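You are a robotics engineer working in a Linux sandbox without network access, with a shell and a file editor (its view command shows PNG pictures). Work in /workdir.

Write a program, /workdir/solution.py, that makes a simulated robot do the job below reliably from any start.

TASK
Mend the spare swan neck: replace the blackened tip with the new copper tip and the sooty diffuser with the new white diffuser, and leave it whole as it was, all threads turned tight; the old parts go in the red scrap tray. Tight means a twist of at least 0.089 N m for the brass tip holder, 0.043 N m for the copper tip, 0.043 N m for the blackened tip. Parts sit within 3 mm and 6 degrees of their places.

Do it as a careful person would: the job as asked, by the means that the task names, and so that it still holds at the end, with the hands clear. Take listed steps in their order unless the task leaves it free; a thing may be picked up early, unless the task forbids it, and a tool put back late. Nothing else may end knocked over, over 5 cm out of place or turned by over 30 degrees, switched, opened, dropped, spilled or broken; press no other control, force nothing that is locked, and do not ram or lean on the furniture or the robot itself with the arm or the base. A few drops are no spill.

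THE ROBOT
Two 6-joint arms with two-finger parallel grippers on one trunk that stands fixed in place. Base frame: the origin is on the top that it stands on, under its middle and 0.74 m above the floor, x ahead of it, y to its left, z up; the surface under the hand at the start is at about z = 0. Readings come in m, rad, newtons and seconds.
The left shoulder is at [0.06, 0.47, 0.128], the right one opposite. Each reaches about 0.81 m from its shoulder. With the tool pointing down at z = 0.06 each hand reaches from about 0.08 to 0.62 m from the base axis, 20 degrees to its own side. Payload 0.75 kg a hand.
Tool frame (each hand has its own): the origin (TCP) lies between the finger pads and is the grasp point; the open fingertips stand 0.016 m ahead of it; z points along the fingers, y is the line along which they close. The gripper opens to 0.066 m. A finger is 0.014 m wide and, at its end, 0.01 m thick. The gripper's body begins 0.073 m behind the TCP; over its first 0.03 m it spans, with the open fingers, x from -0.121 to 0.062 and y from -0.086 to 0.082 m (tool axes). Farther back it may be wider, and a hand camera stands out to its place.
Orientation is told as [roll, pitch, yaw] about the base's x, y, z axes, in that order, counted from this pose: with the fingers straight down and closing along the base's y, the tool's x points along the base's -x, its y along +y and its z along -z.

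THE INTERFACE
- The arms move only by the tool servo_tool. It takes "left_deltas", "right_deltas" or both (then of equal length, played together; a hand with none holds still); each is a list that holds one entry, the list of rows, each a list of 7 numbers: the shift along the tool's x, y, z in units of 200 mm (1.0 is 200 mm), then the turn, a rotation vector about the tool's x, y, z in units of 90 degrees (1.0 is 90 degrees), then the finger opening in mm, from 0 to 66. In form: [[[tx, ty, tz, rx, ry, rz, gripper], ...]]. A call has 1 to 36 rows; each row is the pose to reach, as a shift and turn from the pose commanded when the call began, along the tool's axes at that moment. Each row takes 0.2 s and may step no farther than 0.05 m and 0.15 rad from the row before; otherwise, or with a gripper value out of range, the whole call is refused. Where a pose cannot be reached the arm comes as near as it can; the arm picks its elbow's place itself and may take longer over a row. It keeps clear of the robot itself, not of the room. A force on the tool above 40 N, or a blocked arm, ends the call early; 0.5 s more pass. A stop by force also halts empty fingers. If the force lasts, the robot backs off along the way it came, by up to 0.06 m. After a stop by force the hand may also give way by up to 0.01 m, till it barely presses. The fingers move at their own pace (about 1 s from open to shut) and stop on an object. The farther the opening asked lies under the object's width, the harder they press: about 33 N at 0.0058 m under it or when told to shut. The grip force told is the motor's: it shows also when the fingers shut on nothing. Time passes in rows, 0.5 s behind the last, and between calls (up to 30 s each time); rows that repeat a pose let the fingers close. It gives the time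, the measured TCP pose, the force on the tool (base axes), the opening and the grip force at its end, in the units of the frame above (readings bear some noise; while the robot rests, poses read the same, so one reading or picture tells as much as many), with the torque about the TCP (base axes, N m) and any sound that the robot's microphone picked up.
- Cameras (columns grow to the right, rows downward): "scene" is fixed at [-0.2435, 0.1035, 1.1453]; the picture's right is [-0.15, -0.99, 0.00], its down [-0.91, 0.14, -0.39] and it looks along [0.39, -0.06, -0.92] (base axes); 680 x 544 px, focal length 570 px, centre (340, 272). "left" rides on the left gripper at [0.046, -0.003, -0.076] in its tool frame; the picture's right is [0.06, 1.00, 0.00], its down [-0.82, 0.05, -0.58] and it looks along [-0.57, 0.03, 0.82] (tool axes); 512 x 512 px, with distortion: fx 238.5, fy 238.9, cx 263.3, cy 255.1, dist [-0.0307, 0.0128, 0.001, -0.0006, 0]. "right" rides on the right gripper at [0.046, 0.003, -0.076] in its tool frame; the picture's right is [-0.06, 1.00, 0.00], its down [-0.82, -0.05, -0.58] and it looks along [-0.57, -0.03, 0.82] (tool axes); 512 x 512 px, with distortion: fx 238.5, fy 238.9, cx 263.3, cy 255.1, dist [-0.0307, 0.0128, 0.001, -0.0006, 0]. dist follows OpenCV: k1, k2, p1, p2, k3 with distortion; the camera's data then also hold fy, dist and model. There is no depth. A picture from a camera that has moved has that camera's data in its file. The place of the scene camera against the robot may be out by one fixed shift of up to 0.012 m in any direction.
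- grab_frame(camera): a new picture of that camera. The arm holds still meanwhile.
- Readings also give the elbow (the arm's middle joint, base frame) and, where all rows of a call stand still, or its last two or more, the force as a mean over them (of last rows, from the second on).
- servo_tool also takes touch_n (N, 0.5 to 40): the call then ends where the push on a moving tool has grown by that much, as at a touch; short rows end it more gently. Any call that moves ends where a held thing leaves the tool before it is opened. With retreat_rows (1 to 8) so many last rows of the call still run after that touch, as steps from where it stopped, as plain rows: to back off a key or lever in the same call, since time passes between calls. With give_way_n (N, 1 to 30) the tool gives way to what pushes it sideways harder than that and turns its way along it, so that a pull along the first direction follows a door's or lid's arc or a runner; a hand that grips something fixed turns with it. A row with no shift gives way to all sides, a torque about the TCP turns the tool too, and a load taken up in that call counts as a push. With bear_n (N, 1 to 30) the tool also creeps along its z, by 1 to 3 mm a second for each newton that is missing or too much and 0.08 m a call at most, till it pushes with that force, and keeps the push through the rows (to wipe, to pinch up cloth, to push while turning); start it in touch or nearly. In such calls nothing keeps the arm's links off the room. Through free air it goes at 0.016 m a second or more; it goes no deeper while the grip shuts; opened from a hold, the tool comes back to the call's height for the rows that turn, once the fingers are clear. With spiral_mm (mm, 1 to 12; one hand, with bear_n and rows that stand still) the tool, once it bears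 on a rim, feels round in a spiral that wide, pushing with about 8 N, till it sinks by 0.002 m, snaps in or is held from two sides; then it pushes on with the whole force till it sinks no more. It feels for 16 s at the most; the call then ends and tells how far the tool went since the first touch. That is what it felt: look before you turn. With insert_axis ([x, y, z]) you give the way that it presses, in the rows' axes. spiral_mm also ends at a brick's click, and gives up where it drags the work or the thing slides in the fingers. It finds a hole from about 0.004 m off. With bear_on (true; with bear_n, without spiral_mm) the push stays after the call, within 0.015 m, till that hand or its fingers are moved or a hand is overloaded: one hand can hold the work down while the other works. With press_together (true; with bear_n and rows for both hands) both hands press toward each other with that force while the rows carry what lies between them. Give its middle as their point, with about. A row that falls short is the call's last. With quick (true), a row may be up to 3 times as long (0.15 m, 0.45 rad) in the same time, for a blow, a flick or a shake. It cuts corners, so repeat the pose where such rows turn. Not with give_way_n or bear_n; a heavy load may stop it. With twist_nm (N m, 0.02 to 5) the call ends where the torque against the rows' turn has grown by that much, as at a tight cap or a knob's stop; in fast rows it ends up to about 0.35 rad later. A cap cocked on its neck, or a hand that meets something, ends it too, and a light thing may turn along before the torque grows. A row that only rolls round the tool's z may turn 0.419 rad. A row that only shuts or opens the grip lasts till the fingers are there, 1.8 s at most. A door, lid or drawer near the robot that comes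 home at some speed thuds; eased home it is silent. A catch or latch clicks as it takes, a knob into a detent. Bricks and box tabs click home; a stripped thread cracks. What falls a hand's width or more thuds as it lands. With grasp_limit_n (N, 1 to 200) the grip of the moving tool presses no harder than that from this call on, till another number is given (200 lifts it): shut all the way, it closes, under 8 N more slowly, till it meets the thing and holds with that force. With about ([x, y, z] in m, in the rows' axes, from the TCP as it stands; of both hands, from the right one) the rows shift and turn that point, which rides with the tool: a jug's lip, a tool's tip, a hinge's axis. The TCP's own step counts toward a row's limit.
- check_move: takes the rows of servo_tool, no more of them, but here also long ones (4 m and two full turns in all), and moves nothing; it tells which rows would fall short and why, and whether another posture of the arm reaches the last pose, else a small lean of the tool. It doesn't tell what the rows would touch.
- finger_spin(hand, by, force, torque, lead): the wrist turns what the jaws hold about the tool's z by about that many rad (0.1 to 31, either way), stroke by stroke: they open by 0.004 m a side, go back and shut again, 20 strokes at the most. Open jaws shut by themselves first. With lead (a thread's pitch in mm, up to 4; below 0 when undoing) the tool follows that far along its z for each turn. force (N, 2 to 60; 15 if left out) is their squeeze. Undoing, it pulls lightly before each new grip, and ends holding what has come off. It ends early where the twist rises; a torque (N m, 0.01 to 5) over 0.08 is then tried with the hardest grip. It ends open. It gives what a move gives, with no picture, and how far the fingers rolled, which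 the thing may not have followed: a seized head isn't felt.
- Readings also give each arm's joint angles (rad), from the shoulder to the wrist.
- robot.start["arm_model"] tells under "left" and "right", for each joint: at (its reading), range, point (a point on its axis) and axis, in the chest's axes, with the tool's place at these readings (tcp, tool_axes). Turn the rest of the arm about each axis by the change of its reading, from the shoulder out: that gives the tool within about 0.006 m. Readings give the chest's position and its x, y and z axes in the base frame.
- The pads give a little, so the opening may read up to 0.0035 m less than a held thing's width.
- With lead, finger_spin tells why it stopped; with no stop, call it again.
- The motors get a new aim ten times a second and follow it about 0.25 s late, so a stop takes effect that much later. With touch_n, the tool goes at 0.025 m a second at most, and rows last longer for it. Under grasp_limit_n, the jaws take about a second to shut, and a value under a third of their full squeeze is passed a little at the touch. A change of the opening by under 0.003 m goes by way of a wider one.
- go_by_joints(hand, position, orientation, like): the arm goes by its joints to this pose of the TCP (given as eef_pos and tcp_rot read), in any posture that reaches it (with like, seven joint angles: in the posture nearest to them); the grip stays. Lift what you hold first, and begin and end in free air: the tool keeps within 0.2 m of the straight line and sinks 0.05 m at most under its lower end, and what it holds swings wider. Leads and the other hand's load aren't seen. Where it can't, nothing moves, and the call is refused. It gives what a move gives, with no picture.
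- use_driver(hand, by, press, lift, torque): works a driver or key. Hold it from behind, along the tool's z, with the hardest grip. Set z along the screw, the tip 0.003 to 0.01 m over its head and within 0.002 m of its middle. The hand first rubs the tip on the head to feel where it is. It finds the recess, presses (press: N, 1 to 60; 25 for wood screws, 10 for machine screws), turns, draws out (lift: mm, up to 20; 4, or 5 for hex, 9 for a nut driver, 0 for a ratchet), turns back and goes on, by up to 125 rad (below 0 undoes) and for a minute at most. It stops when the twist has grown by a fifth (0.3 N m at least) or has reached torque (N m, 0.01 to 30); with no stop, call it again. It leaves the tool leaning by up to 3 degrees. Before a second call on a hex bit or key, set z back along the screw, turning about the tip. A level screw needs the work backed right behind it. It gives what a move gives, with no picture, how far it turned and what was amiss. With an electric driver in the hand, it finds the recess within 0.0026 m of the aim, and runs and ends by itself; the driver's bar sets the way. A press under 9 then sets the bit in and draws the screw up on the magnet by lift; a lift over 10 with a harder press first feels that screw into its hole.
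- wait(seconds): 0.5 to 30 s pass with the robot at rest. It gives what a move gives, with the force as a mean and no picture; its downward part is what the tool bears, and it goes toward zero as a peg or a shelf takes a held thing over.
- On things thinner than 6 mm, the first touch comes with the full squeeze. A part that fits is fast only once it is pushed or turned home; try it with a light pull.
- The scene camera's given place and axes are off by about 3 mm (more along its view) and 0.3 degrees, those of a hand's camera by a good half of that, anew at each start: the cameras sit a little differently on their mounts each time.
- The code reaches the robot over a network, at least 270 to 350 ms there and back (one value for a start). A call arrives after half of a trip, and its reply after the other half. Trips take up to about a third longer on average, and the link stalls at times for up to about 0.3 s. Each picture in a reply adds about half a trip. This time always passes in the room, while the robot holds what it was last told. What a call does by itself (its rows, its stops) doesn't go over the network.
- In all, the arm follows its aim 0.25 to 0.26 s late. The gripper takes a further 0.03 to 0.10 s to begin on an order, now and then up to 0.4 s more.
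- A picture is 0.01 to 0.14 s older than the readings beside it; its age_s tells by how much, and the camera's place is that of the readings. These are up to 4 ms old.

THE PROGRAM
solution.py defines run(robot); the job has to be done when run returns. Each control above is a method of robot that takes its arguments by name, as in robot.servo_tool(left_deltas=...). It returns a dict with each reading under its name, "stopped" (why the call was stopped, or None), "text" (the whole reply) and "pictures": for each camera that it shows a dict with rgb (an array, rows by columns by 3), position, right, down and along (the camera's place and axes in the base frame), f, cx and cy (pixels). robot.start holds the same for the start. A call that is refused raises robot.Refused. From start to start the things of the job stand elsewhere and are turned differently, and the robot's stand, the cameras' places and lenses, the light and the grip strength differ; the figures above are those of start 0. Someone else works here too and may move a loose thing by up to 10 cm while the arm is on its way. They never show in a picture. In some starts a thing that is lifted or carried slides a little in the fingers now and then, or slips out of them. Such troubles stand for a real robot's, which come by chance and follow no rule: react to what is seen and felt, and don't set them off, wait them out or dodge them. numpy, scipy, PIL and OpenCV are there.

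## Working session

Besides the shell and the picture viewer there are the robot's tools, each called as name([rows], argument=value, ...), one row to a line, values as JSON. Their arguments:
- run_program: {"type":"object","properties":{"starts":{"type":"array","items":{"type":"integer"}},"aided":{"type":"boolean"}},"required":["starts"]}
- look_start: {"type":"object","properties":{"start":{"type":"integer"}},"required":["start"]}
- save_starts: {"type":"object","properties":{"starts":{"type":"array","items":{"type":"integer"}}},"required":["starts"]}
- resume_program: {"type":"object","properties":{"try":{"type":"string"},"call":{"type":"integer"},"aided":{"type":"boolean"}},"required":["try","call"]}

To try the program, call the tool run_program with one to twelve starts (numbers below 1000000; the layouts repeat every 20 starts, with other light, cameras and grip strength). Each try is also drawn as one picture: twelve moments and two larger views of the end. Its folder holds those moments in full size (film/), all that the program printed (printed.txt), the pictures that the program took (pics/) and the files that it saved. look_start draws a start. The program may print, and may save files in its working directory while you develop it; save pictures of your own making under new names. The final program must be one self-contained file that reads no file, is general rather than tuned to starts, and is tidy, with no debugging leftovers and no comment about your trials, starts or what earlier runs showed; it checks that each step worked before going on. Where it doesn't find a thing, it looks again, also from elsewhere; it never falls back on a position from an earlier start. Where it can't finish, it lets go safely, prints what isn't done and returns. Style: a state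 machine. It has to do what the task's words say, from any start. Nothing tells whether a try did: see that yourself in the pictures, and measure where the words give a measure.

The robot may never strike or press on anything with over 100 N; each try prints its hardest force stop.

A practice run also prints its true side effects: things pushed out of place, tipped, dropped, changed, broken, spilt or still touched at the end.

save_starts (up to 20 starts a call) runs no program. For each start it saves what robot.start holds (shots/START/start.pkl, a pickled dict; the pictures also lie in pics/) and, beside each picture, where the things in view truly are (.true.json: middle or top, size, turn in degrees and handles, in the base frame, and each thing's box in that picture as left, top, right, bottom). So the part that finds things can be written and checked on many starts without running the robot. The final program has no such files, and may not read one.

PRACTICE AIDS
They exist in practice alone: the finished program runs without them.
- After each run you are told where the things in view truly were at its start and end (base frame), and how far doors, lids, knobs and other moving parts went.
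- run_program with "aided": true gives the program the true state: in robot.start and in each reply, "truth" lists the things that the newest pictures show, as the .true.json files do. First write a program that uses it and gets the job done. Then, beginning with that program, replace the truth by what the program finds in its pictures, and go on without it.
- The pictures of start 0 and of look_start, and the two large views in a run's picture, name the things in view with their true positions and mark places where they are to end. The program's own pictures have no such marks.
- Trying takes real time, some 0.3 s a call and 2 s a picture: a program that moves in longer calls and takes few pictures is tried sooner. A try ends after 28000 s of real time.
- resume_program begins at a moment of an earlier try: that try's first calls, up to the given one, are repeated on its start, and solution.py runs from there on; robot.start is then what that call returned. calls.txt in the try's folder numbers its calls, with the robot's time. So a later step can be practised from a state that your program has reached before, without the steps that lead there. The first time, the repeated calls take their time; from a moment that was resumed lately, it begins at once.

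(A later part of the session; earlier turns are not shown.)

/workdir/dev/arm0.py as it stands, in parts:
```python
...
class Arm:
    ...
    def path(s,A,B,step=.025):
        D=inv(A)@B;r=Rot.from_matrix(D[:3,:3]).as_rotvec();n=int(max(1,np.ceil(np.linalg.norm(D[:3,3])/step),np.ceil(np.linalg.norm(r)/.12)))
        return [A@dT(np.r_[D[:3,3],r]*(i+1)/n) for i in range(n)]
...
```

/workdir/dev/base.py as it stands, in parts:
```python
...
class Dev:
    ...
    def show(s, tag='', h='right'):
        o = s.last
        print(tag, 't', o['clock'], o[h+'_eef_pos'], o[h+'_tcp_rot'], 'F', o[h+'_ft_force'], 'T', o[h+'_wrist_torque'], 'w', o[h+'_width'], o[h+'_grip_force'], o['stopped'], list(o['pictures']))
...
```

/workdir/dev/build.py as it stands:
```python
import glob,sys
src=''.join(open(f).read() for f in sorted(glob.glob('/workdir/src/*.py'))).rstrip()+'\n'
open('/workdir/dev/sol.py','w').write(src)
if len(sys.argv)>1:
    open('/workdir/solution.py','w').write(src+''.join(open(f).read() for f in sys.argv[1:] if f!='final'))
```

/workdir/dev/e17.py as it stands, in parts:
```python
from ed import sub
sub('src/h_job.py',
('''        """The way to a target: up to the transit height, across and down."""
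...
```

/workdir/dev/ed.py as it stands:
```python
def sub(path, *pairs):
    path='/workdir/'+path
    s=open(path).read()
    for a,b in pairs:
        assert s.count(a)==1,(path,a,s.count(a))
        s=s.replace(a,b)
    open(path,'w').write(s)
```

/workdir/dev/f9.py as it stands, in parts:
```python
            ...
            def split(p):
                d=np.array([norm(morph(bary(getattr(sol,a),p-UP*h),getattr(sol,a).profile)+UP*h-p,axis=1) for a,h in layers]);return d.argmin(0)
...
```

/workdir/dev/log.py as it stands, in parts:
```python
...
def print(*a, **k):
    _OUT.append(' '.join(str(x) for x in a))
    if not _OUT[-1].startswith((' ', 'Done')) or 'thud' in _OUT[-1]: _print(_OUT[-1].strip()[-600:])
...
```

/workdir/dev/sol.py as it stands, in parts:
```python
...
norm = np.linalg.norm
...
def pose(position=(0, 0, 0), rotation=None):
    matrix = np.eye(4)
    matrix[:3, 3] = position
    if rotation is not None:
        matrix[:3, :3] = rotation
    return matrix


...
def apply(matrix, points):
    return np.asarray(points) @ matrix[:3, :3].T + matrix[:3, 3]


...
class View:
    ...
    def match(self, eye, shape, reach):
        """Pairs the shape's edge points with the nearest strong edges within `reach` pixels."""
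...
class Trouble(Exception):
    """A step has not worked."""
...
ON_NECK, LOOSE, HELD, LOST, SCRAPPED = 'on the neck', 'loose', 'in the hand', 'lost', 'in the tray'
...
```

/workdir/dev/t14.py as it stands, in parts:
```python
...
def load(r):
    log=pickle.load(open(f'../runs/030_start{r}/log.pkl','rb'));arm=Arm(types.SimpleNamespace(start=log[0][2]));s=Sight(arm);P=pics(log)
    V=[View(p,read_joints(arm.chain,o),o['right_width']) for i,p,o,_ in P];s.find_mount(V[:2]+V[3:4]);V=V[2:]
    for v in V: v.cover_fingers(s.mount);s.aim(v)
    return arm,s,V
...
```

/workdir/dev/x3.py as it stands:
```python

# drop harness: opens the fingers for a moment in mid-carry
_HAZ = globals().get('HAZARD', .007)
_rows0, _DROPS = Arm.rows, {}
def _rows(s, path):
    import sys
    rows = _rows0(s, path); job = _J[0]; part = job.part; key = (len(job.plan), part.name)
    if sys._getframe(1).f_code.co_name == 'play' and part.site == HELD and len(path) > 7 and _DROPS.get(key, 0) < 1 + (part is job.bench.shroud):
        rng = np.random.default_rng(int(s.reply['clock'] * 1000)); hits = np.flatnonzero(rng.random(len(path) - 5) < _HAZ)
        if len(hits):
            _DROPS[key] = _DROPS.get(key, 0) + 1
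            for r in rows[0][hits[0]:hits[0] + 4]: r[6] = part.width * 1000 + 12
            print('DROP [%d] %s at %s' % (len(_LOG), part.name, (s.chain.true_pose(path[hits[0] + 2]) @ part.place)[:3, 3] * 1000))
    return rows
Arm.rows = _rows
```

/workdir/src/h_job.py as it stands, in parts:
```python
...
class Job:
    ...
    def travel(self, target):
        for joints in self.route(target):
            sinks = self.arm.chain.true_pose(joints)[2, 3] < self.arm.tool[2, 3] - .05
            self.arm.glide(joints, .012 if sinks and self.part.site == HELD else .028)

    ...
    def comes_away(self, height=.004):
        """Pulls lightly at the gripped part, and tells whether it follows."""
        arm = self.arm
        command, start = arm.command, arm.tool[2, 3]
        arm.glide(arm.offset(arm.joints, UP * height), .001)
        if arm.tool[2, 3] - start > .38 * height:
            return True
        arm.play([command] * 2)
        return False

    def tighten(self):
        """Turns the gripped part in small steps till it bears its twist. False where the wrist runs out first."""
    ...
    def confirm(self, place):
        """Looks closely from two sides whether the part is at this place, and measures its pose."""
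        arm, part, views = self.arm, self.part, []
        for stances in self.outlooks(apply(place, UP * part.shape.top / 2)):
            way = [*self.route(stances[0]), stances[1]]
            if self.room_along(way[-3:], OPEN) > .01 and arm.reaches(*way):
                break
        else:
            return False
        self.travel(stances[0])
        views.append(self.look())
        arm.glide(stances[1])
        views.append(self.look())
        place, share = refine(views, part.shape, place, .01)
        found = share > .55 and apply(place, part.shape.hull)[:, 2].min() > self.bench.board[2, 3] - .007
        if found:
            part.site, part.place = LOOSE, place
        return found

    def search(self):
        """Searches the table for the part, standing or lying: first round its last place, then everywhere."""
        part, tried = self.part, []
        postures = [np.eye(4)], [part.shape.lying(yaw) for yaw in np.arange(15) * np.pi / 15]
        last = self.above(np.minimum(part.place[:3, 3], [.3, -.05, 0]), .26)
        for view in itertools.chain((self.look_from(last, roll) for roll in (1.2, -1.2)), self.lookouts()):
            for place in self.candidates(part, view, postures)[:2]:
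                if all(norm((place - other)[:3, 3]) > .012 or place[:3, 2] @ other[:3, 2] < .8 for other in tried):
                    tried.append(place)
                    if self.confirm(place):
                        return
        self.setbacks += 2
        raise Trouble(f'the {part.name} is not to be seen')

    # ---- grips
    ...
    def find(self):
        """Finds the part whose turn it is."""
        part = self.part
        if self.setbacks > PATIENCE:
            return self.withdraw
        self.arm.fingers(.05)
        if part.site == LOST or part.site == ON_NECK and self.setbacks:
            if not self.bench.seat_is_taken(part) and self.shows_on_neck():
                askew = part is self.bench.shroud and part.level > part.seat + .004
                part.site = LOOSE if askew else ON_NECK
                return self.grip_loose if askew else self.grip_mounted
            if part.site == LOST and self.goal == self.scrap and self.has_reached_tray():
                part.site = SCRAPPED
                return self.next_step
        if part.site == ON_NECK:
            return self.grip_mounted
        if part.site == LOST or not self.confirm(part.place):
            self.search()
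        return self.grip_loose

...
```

```bash
cd /workdir; grep -n -A200 'DROP' runs/056_start836/detail.txt | cut -c1-170 | grep -v 'track_neck\|shows_on' | head -75; ls runs/056_start836
```

```text
34:DROP [118] blackened tip at [194.4  -0.1 247.4]
35-      [118] heard: thud, thud
36-scrap: the part has slipped out of the fingers
37-  [121] t=291 -> find  tool [205.3 -24.2 269.5] w 0.0212 black[ 408 -337    5]/-141/90
39-    tray area 0 [145.6 140.5  -0. ]
40-    candidates [134] [([197.0, -114.0, 17.0], [0.0, 0.0, 1.0]), ([189.0, 125.0, 1.0], [0.0, -0.0, 1.0]), ([222.0, -102.0, 22.0], [-0.1, -1.0, -0.0])]
41-    refine [139] at [195.6 -99.4  20.6] moved [-1.4 14.3  3.2] axis [  1.1   1.9 100. ] share 0.12
42-    refine [145] at [188.9 122.3  -0.1] moved [-0.2 -2.8 -1.2] axis [ 2.7 -3.4 99.9] share 0.62
43-  [145] t=358 -> grip_loose  tool [178.3  78.3 116.4] w 0.0502 black[ 408 -337    5]/-141/90
44-    grip 1 [1.36, 1.4, -0.11, 0.01, 2.19, 0.03] z [-0.07, -0.33, -0.94] room 1.9
45-    grip_loose [151] at [188.7 118.7  -0.2] moved [-0.2 -3.6 -0. ] tilt [ 1.6 -2. ] share 0.28
46-grip_loose: the blackened tip has moved
47-  [155] t=395 -> find  tool [168.3  19.1 141.4] w 0.0359 black[ 408 -337    5]/-141/90
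48-    refine [163] at [191.6 119.9 -11.7] moved [  2.7  -2.5 -11.5] axis [ 5.1 -5.4 99.7] share 0.57
49-    candidates [166] [([227.0, -102.0, 22.0], [0.0, -1.0, 0.0]), ([235.0, -127.0, 22.0], [-0.8, 0.6, -0.0]), ([187.0, -86.0, 17.0], [-0.0, -0.0, 1.0])]
50-    refine [171] at [ 237.9 -147.9   22.1] moved [ 11.  -45.5  -0.3] axis [ 9.1 99.6 -0.1] share 0.39
51-    refine [176] at [ 240.7 -132.6   21.4] moved [ 5.5 -5.3 -1. ] axis [-92.2  38.6  -0. ] share 0.32
52-    candidates [178] [([173.0, -103.0, 17.0], [-0.0, 0.0, 1.0]), ([182.0, 70.0, 6.0], [-1.0, 0.3, -0.0]), ([183.0, 70.0, 6.0], [-1.0, 0.3, 0.0])]
53-    refine [183] at [182.3 -94.8  29.6] moved [ 9.7  8.2 12.3] axis [ 2.8  2.5 99.9] share 0.07
54-    refine [189] at [183.8  71.8   8.1] moved [2.  1.5 1.7] axis [-99.1  13.4  -0. ] share 0.58
55-  [189] t=491 -> grip_loose  tool [167.9  74.7 134.8] w 0.0498 black[ 408 -337    5]/-141/90
56-    grip 1 [1.39, 1.35, -0.01, -0.04, 2.09, 2.97] z [-0.0, -0.3, -0.96] room -2.8
57-    grip_loose [196] at [187.8  67.3   8.1] moved [-0.   4.  -4.6] tilt [-56.8   7.7] share 0.37
58-grip_loose: the blackened tip has moved
59-  [200] t=521 -> find  tool [157.3  24.7 142.8] w 0.0570 black[ 408 -337    5]/-141/90
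60-    refine [208] at [153.5  75.3   7.9] moved [-30.3   3.5  -0.2] axis [99.7 -8.2  0. ] share 0.56
61-  [208] t=539 -> grip_loose  tool [169.3  74.  140.7] w 0.0501 black[ 408 -337    5]/-141/90
62-    grip 1 [1.39, 1.35, -0.01, -0.04, 2.09, 2.97] z [-0.0, -0.3, -0.96] room -2.8
63-    grip_loose [215] at [152.9  77.4   7.9] moved [ 0.   2.1 -0.8] tilt [57.1 -4.7] share 0.51
64-grip_loose: the hand does not come to its place
65-  [224] t=582 -> find  tool [158.2  32.6 134.8] w 0.0570 black[ 408 -337    5]/-141/90
66-    refine [232] at [153.6  76.5   9.5] moved [ 0.8 -0.9  1.6] axis [ 98.5 -17.3  -0.4] share 0.58
67-  [232] t=599 -> grip_loose  tool [168.2  75.9 136.8] w 0.0502 black[ 408 -337    5]/-141/90
68-    grip 1 [1.39, 1.35, -0.02, -0.04, 2.1, 2.97] z [-0.0, -0.3, -0.96] room -2.7
69-    grip_loose [239] at [153.3  73.6   9.5] moved [-0.  -2.9  0.1] tilt [56.4 -9.9] share 0.40
70-grip_loose: the fingers have not closed on the blackened tip
71-  [248] t=639 -> find  tool [158.1  35.2 144.5] w 0.0211 black[ 408 -337    5]/-141/90
72-    refine [256] at [183.6  71.6  11.1] moved [30.4 -2.1  1.6] axis [-99.3  11.9   0.3] share 0.61
73-  [256] t=657 -> grip_loose  tool [168.8  70.7 141.8] w 0.0503 black[ 408 -337    5]/-141/90
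74-    grip 1 [1.38, 1.35, -0.02, -0.01, 2.1, -0.05] z [-0.04, -0.29, -0.96] room -1.8
75-    grip_loose [262] at [184.3  71.6  11.1] moved [ 0.  -0.1 -0.7] tilt [-56.9   6.8] share 0.54
76-grip_loose: the fingers have not closed on the blackened tip
77-  [272] t=692 -> find  tool [162.   26.9 134.8] w 0.0208 black[ 408 -337    5]/-141/90
78-    refine [280] at [184.4  72.2  11.8] moved [0.  0.6 0.7] axis [-99.6   9.    1.1] share 0.59
79-  [280] t=708 -> grip_loose  tool [169.7  72.6 137.5] w 0.0497 black[ 408 -337    5]/-141/90
80-    grip 1 [1.38, 1.35, -0.02, -0.02, 2.11, -0.08] z [-0.03, -0.29, -0.96] room -1.0
81-    grip_loose [286] at [182.2  71.   11.9] moved [0.  1.3 2. ] tilt [-57.1   5.2] share 0.38
82-grip_loose: the blackened tip has moved
83-  [290] t=731 -> find  tool [157.6  20.3 145.7] w 0.0571 black[ 408 -337    5]/-141/90
84-    refine [298] at [154.   74.5  11.9] moved [-30.3   2.3   0. ] axis [99.8 -6.  -1.1] share 0.58
85-  [298] t=747 -> grip_loose  tool [170.4  73.5 135.9] w 0.0501 black[ 408 -337    5]/-141/90
86-    grip 1 [1.39, 1.35, -0.02, -0.03, 2.1, -0.11] z [-0.02, -0.29, -0.96] room -1.3
87-    grip_loose [304] at [152.7  73.4  11.9] moved [ 0.  -1.1 -1.3] tilt [57.2 -3.5] share 0.40
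88-grip_loose: the blackened tip has moved
89-  [308] t=770 -> find  tool [158.3  29.4 139.5] w 0.0571 black[ 408 -337    5]/-141/90
90-    refine [316] at [154.2  74.1  12.3] moved [ 0.1 -0.3  0.5] axis [99.8 -6.3 -1. ] share 0.58
91-  [316] t=787 -> grip_loose  tool [169.6  73.3 139. ] w 0.0500 black[ 408 -337    5]/-141/90
92-    grip 1 [1.39, 1.34, -0.02, -0.03, 2.1, -0.11] z [-0.02, -0.29, -0.96] room -0.8
93-    grip_loose [322] at [152.2  73.1  12.4] moved [-0.  -1.1 -1.9] tilt [57.2 -3.6] share 0.36
94-grip_loose: the blackened tip has moved
95-  [326] t=811 -> find  tool [158.7  23.4 143.1] w 0.0567 black[ 408 -337    5]/-141/90
96-    refine [334] at [183.9  71.4  12.9] moved [29.8 -2.7  0.6] axis [-99.3  11.4   1.4] share 0.55
97-  [334] t=828 -> grip_loose  tool [169.5  72.4 136. ] w 0.0503 black[ 408 -337    5]/-141/90
98-    grip 1 [1.38, 1.35, -0.02, -0.01, 2.11, -0.06] z [-0.03, -0.29, -0.96] room -0.6
99-    grip_loose [340] at [183.2  70.4  12.9] moved [0.  1.  0.6] tilt [-56.9   6.6] share 0.29
100-grip_loose: the blackened tip has moved
101-  [344] t=852 -> find  tool [158.8  24.  140.5] w 0.0573 black[ 408 -337    5]/-141/90
102-    refine [352] at [184.3  72.3  14. ] moved [0.3 0.9 1.1] axis [-99.8   6.6   2. ] share 0.55
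103-  [352] t=869 -> grip_loose  tool [169.3  73.  135.3] w 0.0504 black[ 408 -337    5]/-141/90
104-    grip 1 [1.39, 1.35, -0.03, -0.03, 2.11, -0.11] z [-0.02, -0.29, -0.96] room 0.5
105-    grip_loose [358] at [182.  71.  14.] moved [0.  1.4 2.1] tilt [-57.2   3.8] share 0.48
106-grip_loose: the fingers have not closed on the blackened tip
107-  [365] t=900 -> find  tool [156.9  26.7 139.2] w 0.0210 black[ 408 -337    5]/-141/90
108-    refine [373] at [154.4  73.6  14.1] moved [-27.7   2.6   0.1] axis [99.9 -4.9 -2.4] share 0.61
109-  [373] t=916 -> grip_loose  tool [167.   72.  141.1] w 0.0500 black[ 408 -337    5]/-141/90
cal.pkl
calls.txt
detail.txt
film
film.png
fits.pkl
fits0.png
fits1.png
log.pkl
pics
printed.txt
snap.pkl
solution.py
```

```bash
cd /workdir/dev; cat > t67.py <<'E'
import pickle,glob,re,numpy as np,os
tops={'black':.03,'coppe':.03,'brass':.026,'nicke':.084,'white':.016,'sooty':.016}
res={}
for d in sorted(glob.glob('/workdir/runs/04[2-8]*')+glob.glob('/workdir/runs/05[2-6]*')):
    if not os.path.exists(d+'/log.pkl') or not os.path.exists(d+'/detail.txt'): continue
    L=pickle.load(open(d+'/log.pkl','rb'))
    if not any('truth' in o for n,k,o in L): continue
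    for line in open(d+'/detail.txt'):
        m=re.match(r'    refine \[(\d+)\] at \[(.*?)\] moved .* axis \[(.*?)\] share (.*)',line)
        if not m: continue
        i=int(m[1]);p=np.array(m[2].split(),float)/1000;ax=np.array(m[3].split(),float)/100;s=float(m[4])
        T={}
        for n,k,o in L[:i+1]:
            for t in o.get('truth',[]): T[t['name']]=t
        best=min(((np.linalg.norm(p+ax*tops[k[:5]]/2-t['centre']),k[:5]) for k,t in T.items() if k[:5] in tops and 'centre' in t))
        key=(best[1] if best[0]<.02 else 'false','up' if abs(ax[2])>.9 else 'lie');res.setdefault(key,[]).append(int(s*100))
for k,v in sorted(res.items()): v=sorted(v);print(k,len(v),v[-22:] if k[0]=='false' else v[:22])
E
python3 t67.py; grep -h '^    refine' ../runs/049*/detail.txt ../runs/05[01]*/detail.txt | awk '{print $NF}' | sort -n | head -20 | tr '\n' ' '
```

```text
('black', 'lie') 2 [84, 91]
('brass', 'lie') 11 [53, 54, 54, 77, 83, 86, 88, 88, 89, 89, 91]
('brass', 'up') 22 [12, 47, 56, 69, 70, 74, 75, 76, 76, 77, 78, 80, 80, 81, 83, 83, 83, 85, 87, 87, 88, 91]
('coppe', 'lie') 5 [89, 90, 92, 92, 93]
('coppe', 'up') 32 [75, 82, 85, 86, 91, 91, 92, 92, 92, 93, 93, 93, 93, 94, 94, 94, 94, 95, 95, 95, 95, 96]
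('false', 'lie') 62 [42, 42, 43, 46, 49, 49, 50, 54, 55, 55, 55, 56, 56, 57, 57, 57, 57, 57, 59, 61, 61, 62]
('false', 'up') 15 [7, 12, 16, 17, 17, 30, 30, 31, 35, 36, 36, 37, 39, 56, 62]
('nicke', 'lie') 35 [77, 78, 78, 79, 81, 83, 84, 85, 86, 87, 88, 88, 88, 88, 89, 89, 90, 90, 91, 91, 91, 91]
('nicke', 'up') 25 [70, 70, 73, 73, 74, 75, 75, 76, 77, 77, 79, 79, 79, 80, 80, 80, 81, 81, 81, 82, 82, 82]
('sooty', 'lie') 1 [88]
('white', 'up') 18 [82, 83, 84, 85, 85, 85, 85, 86, 86, 86, 86, 86, 87, 87, 88, 88, 88, 90]
0.10 0.18 0.19 0.22 0.22 0.22 0.26 0.26 0.27 0.30 0.32 0.33 0.33 0.34 0.34 0.34 0.34 0.34 0.34 0.34 
```

```bash
cd /workdir; grep -A34 'DROP .131' runs/056_start857/detail.txt | cut -c1-170 | grep -v 'track_neck\|shows_on'; grep -B6 -A6 'not closed' runs/056_start815/detail.txt | cut -c1-170;  grep -B6 -A3 'does not come' runs/056_start878/detail.txt | cut -c1-170
```

```text
DROP [131] blackened tip at [200.5  63.7 204. ]
      [131] heard: thud
scrap: the part has slipped out of the fingers
  [134] t=301 -> find  tool [176.8 143.9 170.8] w 0.0213 black[263  66   5]/-47/90
    tray area 0 [180.2 143.6   0. ]
    candidates [148] [([180.0, -4.0, 22.0], [-0.7, -0.8, -0.0]), ([335.0, -86.0, 2.0], [-1.0, 0.2, -0.0]), ([159.0, -13.0, 22.0], [0.8, 0.5, 0.0])]
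    refine [154] at [173.6  -3.   20.7] moved [-6.7  1.2 -1.3] axis [-65.1 -75.9  -0.6] share 0.55
  [154] t=354 -> grip_loose  tool [170.2 -16.1 190.7] w 0.0501 black[263  66   5]/-47/90
grip_loose: the hand cannot get at the blackened tip
  [157] t=363 -> find  tool [170.8 -16.8 214.1] w 0.0619 black[263  66   5]/-47/90
    refine [165] at [161.4 -18.1  18.2] moved [-12.3 -15.1  -2.5] axis [58.3 81.2  0.8] share 0.58
  [165] t=380 -> grip_loose  tool [164.  -14.3 189.7] w 0.0499 black[263  66   5]/-47/90
grip_loose: the hand cannot get at the blackened tip
  [168] t=389 -> find  tool [164.  -15.8 208.3] w 0.0618 black[263  66   5]/-47/90
    refine [176] at [160.6 -18.7  17.2] moved [-0.8 -0.6 -1. ] axis [62.1 78.4  0.8] share 0.57
  [176] t=406 -> grip_loose  tool [170.   -5.4 188.3] w 0.0499 black[263  66   5]/-47/90
grip_loose: the hand cannot get at the blackened tip
  [179] t=416 -> find  tool [169.8  -6.1 208.7] w 0.0620 black[263  66   5]/-47/90
    refine [187] at [160.  -18.1  17.4] moved [-0.6  0.5  0.2] axis [65.7 75.4  1.2] share 0.50
    candidates [190] [([161.0, -13.0, 22.0], [0.8, 0.6, 0.0]), ([165.0, -21.0, 22.0], [0.7, 0.7, 0.0]), ([159.0, -12.0, 22.0], [0.9, 0.4, -0.0])]
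    refine [196] at [159.8 -18.4  20.5] moved [-1.1 -5.6 -1.5] axis [67.1 74.1 -0.1] share 0.54
    candidates [199] [([264.0, 57.0, 2.0], [0.7, 0.7, -0.0]), ([264.0, 57.0, 2.0], [0.7, 0.7, -0.0]), ([250.0, -85.0, 17.0], [0.0, -0.0, 1.0])]
    refine [205] at [263.5  56.1   2.2] moved [-0.8 -0.7  0.3] axis [73.7 67.6  0.2] share 0.84
  [205] t=488 -> grip_loose  tool [268.   47.5 133. ] w 0.0497 black[263  66   5]/-47/90
    grip 1 [1.19, 0.96, 0.74, 0.01, 1.49, 0.43] z [-0.0, -0.0, -1.0] room -0.1
    grip_loose [211] at [263.7  56.1   2.2] moved [-0.  -0.1  0.1] tilt [42.2 38.7] share 0.75
  [217] t=516 -> lift  tool [274.2  66.7  16.6] w 0.0082 black[263  66   5]/-49/90
    look [220] at [262.9  56.6  27.2] moved [0.4 0.  0.2] tilt [42.2 38.7] share 0.51
    look [220] at [285.4  77.2  27.5] moved [ 0.2  0.  -0.7] tilt [-42.2 -38.7] share 0.32
  [220] t=521 -> deliver  tool [273.8  66.5  42. ] w 0.0082 
    look [223] at [211.6 -10.6 230.3] moved [ 0.1 -0.  -0.1] tilt [-9.2 46.4] share 0.39
    look [223] at [206.7  14.3 247.5] moved [ 0.1  0.  -0.6] tilt [  9.2 -46.4] share 0.35
    tray area 0 [180.2 143.7   0. ]
    look [226] at [178.1 152.3 130.4] moved [ 0.  -0.  -0.2] tilt [ 9.3 49.4] share 0.48
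    candidates [542] []
    candidates [545] [([126.0, -318.0, 2.0], [-0.2, -1.0, -0.0]), ([126.0, -318.0, 2.0], [-0.2, -1.0, -0.0]), ([126.0, -319.0, 2.0], [-0.2, -1.0, 0.0])]
    refine [551] at [ 125.9 -317.9    2.5] moved [-0.1  0.5  0.1] axis [-21.7 -97.6   0.2] share 0.93
  [551] t=1280 -> grip_loose  tool [ 139.5 -297.2  139.6] w 0.0501 coppe[ 125 -334    5]/-12/90
    grip 2 [1.14, -0.4, 2.76, -0.01, 0.77, -0.22] z [-0.0, -0.0, -1.0] room 1.5
    grip_loose [558] at [ 126.4 -317.     2.5] moved [-0.   0.3 -1. ] tilt [-12.5 -55.9] share 0.84
grip_loose: the fingers have not closed on the copper tip
  [568] t=1315 -> find  tool [ 130.8 -292.7  149.9] w 0.0271 coppe[ 121 -333    5]/-13/90
    refine [576] at [ 122.7 -317.     3.2] moved [-3.8 -0.1  0.6] axis [-22.5 -97.4   0.5] share 0.92
  [576] t=1332 -> grip_loose  tool [ 138.9 -296.6  140.6] w 0.0500 coppe[ 121 -333    5]/-13/90
    grip 5 [1.17, -0.41, 2.76, -0.01, 0.77, -0.19] z [-0.0, -0.0, -1.0] room 2.2
    grip_loose [586] at [ 123.1 -316.2    3.2] moved [ 0.   0.3 -0.9] tilt [-12.9 -55.8] share 0.83
  [591] t=1359 -> lift  tool [ 119.7 -330.9   16.2] w 0.0080 coppe[ 122 -333    5]/-14/90
    look [611] at [213.7 -53.8 215.1] moved [ 0.2 -0.  -1.2] tilt [-0.9 -0.8] share 0.61
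    look [614] at [214.6 -53.3 177. ] moved [-0.  -0.  -0.2] tilt [-0.1 -0.1] share 0.61
    track_neck [614] at [214.3 -53.   -2.1] moved [-0.8 -0.2  0. ] tilt [-0.  0.] share 0.72
    look [617] at [214.3 -52.8 169.6] moved [-0. -0.  0.] tilt [0.1 0.1] share 0.57
    look [617] at [213.9 -53.2 168.7] moved [ 0.6 -0.   5.5] tilt [0.1 0.1] share 0.68
    track_neck [617] at [214.4 -52.9  -2.1] moved [-0.1  0.1 -0. ] tilt [-0.  0.] share 0.72
mount: the hand does not come to its place
  [631] t=1485 -> deliver  tool [214.3 -53.2 221. ] w 0.0083 
    look [633] at [214.4 -53.3 214.2] moved [-0.2 -0.  -1. ] tilt [-1.1 -0.8] share 0.61
    look [633] at [213.8 -53.8 244.4] moved [-0.1  0.   0.8] tilt [1.1 0.8] share 0.62
```

```bash
cd /workdir/dev; cat > e18.py <<'E'
from ed import sub
sub('src/h_job.py',
('''        """Looks closely from two sides whether the part is at this place, and measures its pose."""''',
'''        """Looks closely at a place from two sides. Gives the part's pose and the share of its edges that show."""'''),
('''        else:
            return False
        self.travel(stances[0])''','''        else:
            return place, 0.
        self.travel(stances[0])'''),
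('''        found = share > .55 and apply(place, part.shape.hull)[:, 2].min() > self.bench.board[2, 3] - .007
        if found:
            part.site, part.place = LOOSE, place
        return found

    def search(self):
        """Searches the table for the part, standing or lying: first round its last place, then everywhere."""
        part, tried = self.part, []
''','''        return place, share * (apply(place, part.shape.hull)[:, 2].min() > self.bench.board[2, 3] - .007)

    def sightings(self):
        """Where the part may stand or lie: at its last place, round about it, or anywhere on the table."""
        part, tried = self.part, []
        if part.site == LOOSE:
            yield part.place
'''),
('''                    if self.confirm(place):
                        return
        self.setbacks += 2
        raise Trouble(f'the {part.name} is not to be seen')
''','''                    yield place

    def search(self):
        """The pose of the loose part. A doubtful find counts only where no better one turns up."""
        found, best = None, .53
        for place, share in map(self.confirm, self.sightings()):
            if share > .66:
                return place
            if share > best:
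                found, best = place, share
        self.setbacks += 2
        if found is None:
            raise Trouble(f'the {self.part.name} is not to be seen')
        return found
'''),
('''        if part.site == LOST or not self.confirm(part.place):
            self.search()
''','''        part.site, part.place = LOOSE, self.search()
'''))
E
python3 e18.py; cd ..; python3 dev/build.py dev/log.py dev/x3.py; awk 'length>120' src/*.py;  grep -h '^    refine' runs/049*/detail.txt runs/05[01]*/detail.txt | awk '$NF>.55{print $NF}' | sort -n | head -20 | tr '\n' ' '
```

```text
0.60 0.63 0.64 0.68 0.68 0.69 0.69 0.71 0.73 0.73 0.73 0.73 0.74 0.74 0.74 0.75 0.75 0.75 0.75 0.76 
```

run_program(starts=[836,941,962,983,1004,1025,1046,1067,1088,1109], aided=true)

```text
start 836: the program ran to its end; ended at 2124 s after 740 calls; force stops 0; side effects: tn old diffuser on the floor; picture: runs/057_start836/film.png
truly, at the start (base frame, m): swan neck holder middle [0.192, -0.062, 0.075], turned -99.0 degrees; white diffuser middle [0.121, -0.214, 0.028], turned -108.0 degrees; copper tip middle [0.156, -0.348, 0.015], turned -123.0 degrees; nickel gas shroud middle [0.188, -0.088, 0.154], turned -99.0 degrees; red scrap tray top [0.146, 0.14, 0.004], turned -101.0 degrees; spares board middle [0.112, -0.241, 0.013], turned -108.0 degrees; neck leaflet middle [0.426, -0.045, 0.133], turned -81.0 degrees
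truly, at the end (base frame, m): swan neck holder middle [0.192, -0.062, 0.075], turned -99.0 degrees; white diffuser middle [0.121, -0.214, 0.028], turned -108.0 degrees; brass tip holder middle [0.261, -0.529, 0.013], turned -48.0 degrees; copper tip middle [0.156, -0.348, 0.015], turned -123.0 degrees; nickel gas shroud middle [0.269, -0.419, 0.042], turned 119.0 degrees; blackened tip middle [0.149, 0.149, 0.009], turned -10.0 degrees; red scrap tray top [0.146, 0.142, 0.004], turned -101.0 degrees; spares board middle [0.112, -0.241, 0.013], turned -108.0 degrees; neck leaflet middle [0.426, -0.045, 0.133], turned -81.0 degrees
DROP [41] shroud at [ 269.6 -419.8  159.9]
[41] heard: thud
park: the part has slipped out of the fingers
DROP [279] sooty diffuser at [174.   59.9 196.1]
[279] heard: thud
scrap: the part has slipped out of the fingers
[280] heard: thud
grip_loose: the fingers have not closed on the sooty diffuser
grip_loose: the sooty diffuser has moved
grip_loose: the sooty diffuser has moved
grip_loose: the hand cannot get at the sooty diffuser
grip_loose: the hand cannot get at the sooty diffuser
grip_loose: the hand cannot get at the sooty diffuser
grip_loose: the hand cannot get at the sooty diffuser
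grip_loose: the hand cannot get at the sooty diffuser
Not done: scrap the sooty diffuser; fit the white diffuser; screw the holder on; screw the copper tip in; push the shroud on
cpu 422 calls 741 pics 184

start 941: the program ran to its end; ended at 1366 s after 643 calls; force stops 0; side effects: none; picture: runs/057_start941/film.png
truly, at the start (base frame, m): swan neck holder middle [0.153, -0.068, 0.075], turned -55.0 degrees; white diffuser middle [0.149, -0.249, 0.028], turned -88.0 degrees; copper tip middle [0.062, -0.344, 0.015], turned -33.0 degrees; nickel gas shroud middle [0.168, -0.09, 0.154], turned -55.0 degrees; blackened tip middle [0.168, -0.09, 0.179], turned -55.0 degrees; red scrap tray top [0.163, 0.141, 0.004], turned -93.0 degrees; spares board middle [0.15, -0.277, 0.013], turned -88.0 degrees
truly, at the end (base frame, m): swan neck holder middle [0.153, -0.068, 0.075], turned -55.0 degrees; copper tip middle [0.168, -0.09, 0.179], turned 98.0 degrees; nickel gas shroud middle [0.168, -0.09, 0.154], turned -59.0 degrees; blackened tip middle [0.165, 0.152, 0.009], turned -10.0 degrees; sooty diffuser middle [0.165, 0.126, 0.012], turned -50.0 degrees; red scrap tray top [0.163, 0.145, 0.004], turned -93.0 degrees; spares board middle [0.15, -0.277, 0.013], turned -88.0 degrees; neck leaflet middle [0.44, -0.052, 0.133], turned -108.0 degrees
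DROP [36] shroud at [170.  -91.7 185.3]
lift: the part has slipped out of the fingers
DROP [248] white diffuser at [ 151.8 -243.4   36.8]
cpu 90 calls 644 pics 107

start 962: the program ran to its end; ended at 2021 s after 871 calls; force stops 0; side effects: none; picture: runs/057_start962/film.png
truly, at the start (base frame, m): swan neck holder middle [0.197, -0.062, 0.075], turned -143.0 degrees; white diffuser middle [0.168, -0.227, 0.028], turned -92.0 degrees; copper tip middle [0.087, -0.198, 0.015], turned -148.0 degrees; nickel gas shroud middle [0.176, -0.078, 0.154], turned -143.0 degrees; red scrap tray top [0.137, 0.149, 0.004], turned -69.0 degrees; spares board middle [0.167, -0.255, 0.013], turned -92.0 degrees; neck leaflet middle [0.449, -0.071, 0.133], turned -101.0 degrees
truly, at the end (base frame, m): swan neck holder middle [0.197, -0.062, 0.075], turned -143.0 degrees; nickel gas shroud middle [0.177, -0.078, 0.154], turned -143.0 degrees; blackened tip middle [0.13, 0.159, 0.009], turned 173.0 degrees; sooty diffuser middle [0.146, 0.137, 0.012], turned -138.0 degrees; red scrap tray top [0.137, 0.152, 0.004], turned -69.0 degrees; spares board middle [0.167, -0.255, 0.013], turned -92.0 degrees; neck leaflet middle [0.449, -0.071, 0.133], turned -101.0 degrees
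DROP [172] tip holder at [173.9 -74.6 187.5]
lift: the part has slipped out of the fingers
DROP [235] sooty diffuser at [173.7 -75.2 157.2]
lift: the part has slipped out of the fingers
[374] heard: thud
mount: the part has slipped out of the fingers
DROP [409] tip holder at [ 225.  -311.   217.5]
[409] heard: thud
mount: the part has slipped out of the fingers
[465] heard: thud
park: the part has slipped out of the fingers
cpu 145 calls 872 pics 149

start 983: the program ran to its end; ended at 1609 s after 749 calls; force stops 0; side effects: none; picture: runs/057_start983/film.png
truly, at the start (base frame, m): swan neck holder middle [0.18, -0.064, 0.075], turned -144.0 degrees; white diffuser middle [0.109, -0.234, 0.028], turned -106.0 degrees; copper tip middle [0.13, -0.366, 0.015], turned -117.0 degrees; nickel gas shroud middle [0.159, -0.079, 0.154], turned -144.0 degrees; red scrap tray top [0.157, 0.155, 0.004], turned -104.0 degrees; neck leaflet middle [0.447, -0.086, 0.133], turned -91.0 degrees; spares board middle [0.101, -0.261, 0.013], turned -106.0 degrees
truly, at the end (base frame, m): swan neck holder middle [0.18, -0.064, 0.075], turned -144.0 degrees; nickel gas shroud middle [0.159, -0.079, 0.154], turned -146.0 degrees; blackened tip middle [0.159, 0.168, 0.009], turned 170.0 degrees; sooty diffuser middle [0.153, 0.14, 0.012], turned -140.0 degrees; red scrap tray top [0.157, 0.159, 0.004], turned -104.0 degrees; spares board middle [0.101, -0.261, 0.013], turned -106.0 degrees; neck leaflet middle [0.447, -0.086, 0.133], turned -91.0 degrees
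DROP [170] tip holder at [ 195.3 -262.2  221.7]
[170] heard: thud
park: the part has slipped out of the fingers
DROP [294] white diffuser at [152.5 -79.6 142.4]
mount: the part has slipped out of the fingers
DROP [366] tip holder at [ 260.9 -530.2  168.7]
mount: the part has slipped out of the fingers
DROP [581] copper tip at [ 266.6 -531.9   19.3]
cpu 120 calls 750 pics 127

start 1004: the program ran to its end; ended at 1200 s after 549 calls; force stops 0; side effects: none; picture: runs/057_start1004/film.png
truly, at the start (base frame, m): swan neck holder middle [0.226, -0.046, 0.075], turned -75.0 degrees; white diffuser middle [0.145, -0.201, 0.028], turned -109.0 degrees; copper tip middle [0.038, -0.262, 0.015], turned -25.0 degrees; nickel gas shroud middle [0.233, -0.072, 0.154], turned -75.0 degrees; blackened tip middle [0.233, -0.072, 0.179], turned -75.0 degrees; red scrap tray top [0.126, 0.138, 0.004], turned -86.0 degrees; spares board middle [0.135, -0.227, 0.013], turned -109.0 degrees; neck leaflet middle [0.45, -0.092, 0.133], turned -86.0 degrees
truly, at the end (base frame, m): swan neck holder middle [0.226, -0.046, 0.075], turned -75.0 degrees; nickel gas shroud middle [0.233, -0.071, 0.155], turned -72.0 degrees; blackened tip middle [0.127, 0.148, 0.009], turned -8.0 degrees; sooty diffuser middle [0.129, 0.124, 0.012], turned -58.0 degrees; red scrap tray top [0.126, 0.141, 0.004], turned -86.0 degrees; spares board middle [0.135, -0.227, 0.013], turned -109.0 degrees; neck leaflet middle [0.45, -0.092, 0.133], turned -86.0 degrees
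DROP [211] sooty diffuser at [115.7 130.1  11.6]
DROP [236] white diffuser at [ 138.6 -191.5  177.1]
mount: the part has slipped out of the fingers
cpu 78 calls 550 pics 96

start 1025: the program ran to its end; ended at 1285 s after 571 calls; force stops 0; side effects: none; picture: runs/057_start1025/film.png
truly, at the start (base frame, m): swan neck holder middle [0.22, -0.056, 0.075], turned -85.0 degrees; white diffuser middle [0.143, -0.214, 0.028], turned -107.0 degrees; copper tip middle [0.127, -0.135, 0.015], turned 86.0 degrees; nickel gas shroud middle [0.222, -0.082, 0.154], turned -85.0 degrees; blackened tip middle [0.222, -0.082, 0.179], turned -85.0 degrees; red scrap tray top [0.153, 0.133, 0.004], turned -71.0 degrees; neck leaflet middle [0.422, -0.091, 0.133], turned -97.0 degrees; spares board middle [0.134, -0.241, 0.013], turned -107.0 degrees
truly, at the end (base frame, m): swan neck holder middle [0.22, -0.056, 0.075], turned -85.0 degrees; copper tip middle [0.222, -0.082, 0.179], turned 143.0 degrees; nickel gas shroud middle [0.222, -0.082, 0.154], turned -85.0 degrees; blackened tip middle [0.146, 0.142, 0.009], turned -9.0 degrees; sooty diffuser middle [0.16, 0.118, 0.012], turned -73.0 degrees; red scrap tray top [0.153, 0.136, 0.004], turned -71.0 degrees; spares board middle [0.135, -0.241, 0.013], turned -107.0 degrees; neck leaflet middle [0.422, -0.091, 0.133], turned -97.0 degrees
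DROP [180] tip holder at [ 260.6 -532.5  143.4]
[180] heard: thud
park: the part has slipped out of the fingers
cpu 75 calls 572 pics 96

start 1046: the program ran to its end; ended at 1281 s after 577 calls; force stops 0; side effects: none; picture: runs/057_start1046/film.png
truly, at the start (base frame, m): swan neck holder middle [0.181, -0.037, 0.075], turned -45.0 degrees; white diffuser middle [0.141, -0.251, 0.028], turned -107.0 degrees; copper tip middle [0.222, -0.339, 0.015], turned -68.0 degrees; nickel gas shroud middle [0.2, -0.055, 0.154], turned -45.0 degrees; red scrap tray top [0.167, 0.16, 0.004], turned -86.0 degrees; spares board middle [0.133, -0.278, 0.013], turned -107.0 degrees; neck leaflet middle [0.435, -0.031, 0.133], turned -78.0 degrees
truly, at the end (base frame, m): swan neck holder middle [0.181, -0.037, 0.075], turned -45.0 degrees; nickel gas shroud middle [0.2, -0.054, 0.155], turned -37.0 degrees; blackened tip middle [0.161, 0.174, 0.009], turned -12.0 degrees; sooty diffuser middle [0.172, 0.148, 0.014], turned 170.0 degrees; red scrap tray top [0.167, 0.165, 0.004], turned -86.0 degrees; spares board middle [0.132, -0.278, 0.013], turned -107.0 degrees; neck leaflet middle [0.435, -0.031, 0.133], turned -78.0 degrees
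DROP [205] sooty diffuser at [196.7  -5.2 244.1]
[205] heard: thud
scrap: the part has slipped out of the fingers
cpu 81 calls 578 pics 97

start 1067: the program ran to its end; ended at 1387 s after 601 calls; force stops 0; side effects: none; picture: runs/057_start1067/film.png
truly, at the start (base frame, m): swan neck holder middle [0.183, -0.07, 0.075], turned -78.0 degrees; white diffuser middle [0.129, -0.233, 0.028], turned -83.0 degrees; copper tip middle [0.205, -0.198, 0.015], turned 97.0 degrees; nickel gas shroud middle [0.189, -0.096, 0.154], turned -78.0 degrees; red scrap tray top [0.148, 0.121, 0.004], turned -83.0 degrees; spares board middle [0.132, -0.261, 0.013], turned -83.0 degrees; neck leaflet middle [0.42, -0.067, 0.133], turned -103.0 degrees
truly, at the end (base frame, m): swan neck holder middle [0.184, -0.07, 0.075], turned -78.0 degrees; nickel gas shroud middle [0.189, -0.096, 0.154], turned 112.0 degrees; blackened tip middle [0.144, 0.133, 0.009], turned -10.0 degrees; sooty diffuser middle [0.151, 0.108, 0.012], turned -67.0 degrees; red scrap tray top [0.149, 0.125, 0.004], turned -83.0 degrees; spares board middle [0.132, -0.261, 0.013], turned -83.0 degrees; neck leaflet middle [0.42, -0.067, 0.133], turned -103.0 degrees
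DROP [41] shroud at [ 269.5 -418.9  159.8]
[41] heard: thud
park: the part has slipped out of the fingers
DROP [263] sooty diffuser at [193.8 -89.2 157.8]
lift: the part has slipped out of the fingers
cpu 98 calls 602 pics 105

start 1088: the program ran to its end; ended at 2156 s after 957 calls; force stops 2, the hardest at 40 N; side effects: none; picture: runs/057_start1088/film.png
truly, at the start (base frame, m): swan neck holder middle [0.188, -0.036, 0.075], turned -65.0 degrees; white diffuser middle [0.158, -0.193, 0.028], turned -94.0 degrees; copper tip middle [0.052, -0.332, 0.015], turned 20.0 degrees; nickel gas shroud middle [0.199, -0.06, 0.154], turned -65.0 degrees; red scrap tray top [0.13, 0.143, 0.004], turned -92.0 degrees; spares board middle [0.156, -0.221, 0.013], turned -94.0 degrees; neck leaflet middle [0.454, -0.046, 0.133], turned -85.0 degrees
truly, at the end (base frame, m): swan neck holder middle [0.188, -0.036, 0.075], turned -65.0 degrees; nickel gas shroud middle [0.2, -0.06, 0.154], turned 38.0 degrees; blackened tip middle [0.129, 0.152, 0.009], turned -7.0 degrees; sooty diffuser middle [0.13, 0.127, 0.012], turned -52.0 degrees; red scrap tray top [0.131, 0.145, 0.004], turned -92.0 degrees; spares board middle [0.156, -0.221, 0.013], turned -94.0 degrees; neck leaflet middle [0.454, -0.046, 0.133], turned -85.0 degrees
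DROP [180] tip holder at [189.3 -52.6 188.1]
lift: the part has slipped out of the fingers
DROP [250] sooty diffuser at [116.9 133.6   9.7]
DROP [324] tip holder at [190.2 -54.  180.9]
[324] heard: thud
mount: the part has slipped out of the fingers
DROP [733] shroud at [ 239.  -287.7  217.5]
[733] heard: thud
mount: the part has slipped out of the fingers
grip_loose: the fingers have not closed on the shroud
grip_loose: the fingers have not closed on the shroud
DROP [832] shroud at [ 374.8 -565.1  230.4]
[832] heard: thud
park: the part has slipped out of the fingers
cpu 209 calls 958 pics 154

start 1109: the program ran to its end; ended at 1010 s after 418 calls; force stops 0; side effects: none; picture: runs/057_start1109/film.png
truly, at the start (base frame, m): swan neck holder middle [0.174, -0.059, 0.075], turned -112.0 degrees; white diffuser middle [0.167, -0.218, 0.028], turned -91.0 degrees; copper tip middle [0.088, -0.199, 0.015], turned 81.0 degrees; nickel gas shroud middle [0.164, -0.084, 0.154], turned -112.0 degrees; blackened tip middle [0.164, -0.084, 0.179], turned -112.0 degrees; red scrap tray top [0.112, 0.154, 0.004], turned -112.0 degrees; spares board middle [0.166, -0.246, 0.013], turned -91.0 degrees; neck leaflet middle [0.448, -0.074, 0.133], turned -81.0 degrees
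truly, at the end (base frame, m): swan neck holder middle [0.174, -0.059, 0.075], turned -112.0 degrees; white diffuser middle [0.165, -0.085, 0.136], turned -66.0 degrees; brass tip holder middle [0.209, -0.086, 0.029], turned -109.0 degrees; copper tip middle [0.088, -0.199, 0.015], turned 81.0 degrees; nickel gas shroud middle [0.273, -0.414, 0.042], turned -173.0 degrees; blackened tip middle [0.118, 0.163, 0.009], turned -7.0 degrees; sooty diffuser middle [0.106, 0.139, 0.012], turned -102.0 degrees; red scrap tray top [0.112, 0.157, 0.004], turned -112.0 degrees; spares board middle [0.166, -0.246, 0.013], turned -91.0 degrees; neck leaflet middle [0.448, -0.074, 0.133], turned -81.0 degrees
DROP [270] tip holder at [ 177.7 -130.2  219.5]
[270] heard: thud
mount: the part has slipped out of the fingers
grip_loose: the hand cannot get at the tip holder
grip_loose: the hand cannot get at the tip holder
grip_loose: the hand cannot get at the tip holder
grip_loose: the hand cannot get at the tip holder
grip_loose: the hand cannot get at the tip holder
grip_loose: the hand cannot get at the tip holder
grip_loose: the hand cannot get at the tip holder
grip_loose: the hand cannot get at the tip holder
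grip_loose: the hand cannot get at the tip holder
grip_loose: the hand cannot get at the tip holder
grip_loose: the hand cannot get at the tip holder
grip_loose: the hand cannot get at the tip holder
Not done: screw the holder on; screw the copper tip in; push the shroud on
cpu 103 calls 419 pics 86
```

```bash
cd /workdir; ls; wc -l src/*.py; ls dev | head -100
```

```text
dev
pics
runs
shots
solution.py
src
start0
v
   96 src/a_geometry.py
  178 src/b_shapes.py
  265 src/c_view.py
   74 src/d_chain.py
  148 src/e_arm.py
   76 src/f_sight.py
  103 src/g_bench.py
  630 src/h_job.py
 1570 total
V3.pkl
arm0.py
arm1.py
base.py
build.py
c2.py
cal0.pkl
cal1.pkl
cal2.pkl
cal_s2.pkl
calls.py
e1.py
e10.py
e11.py
e12.py
e13.py
e14.py
e15.py
e16.py
e17.py
e18.py
e2.py
e3.py
e4.py
e5.py
e6.py
e7.py
e8.py
e9.py
ed.py
f1.py
f2.py
f3.py
f4.py
f5.py
f6.py
f7.py
f8.py
f9.py
fing.pkl
fit.py
geo.py
h_job_old.txt
kin.py
layouts.pkl
ld.py
log.py
m1.py
mont.py
plot.py
rp.py
s2.py
sol.py
solution_042.txt
t1.py
t10.py
t11.py
t12.py
t13.py
t14.py
t15.py
t2.py
t20.py
t21.py
t22.py
t23.py
t24.py
t25.py
t26.py
t27.py
t28.py
t29.py
t3.py
t30.py
t31.py
t32.py
t33.py
t34.py
t35.py
t36.py
t37.py
t38.py
t39.py
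t4.py
t40.py
t41.py
t42.py
t43.py
t44.py
t45.py
t46.py
t47.py
t48.py
t49.py
t5.py
t50.py
t51.py
t52.py
t53.py
t54.py
```

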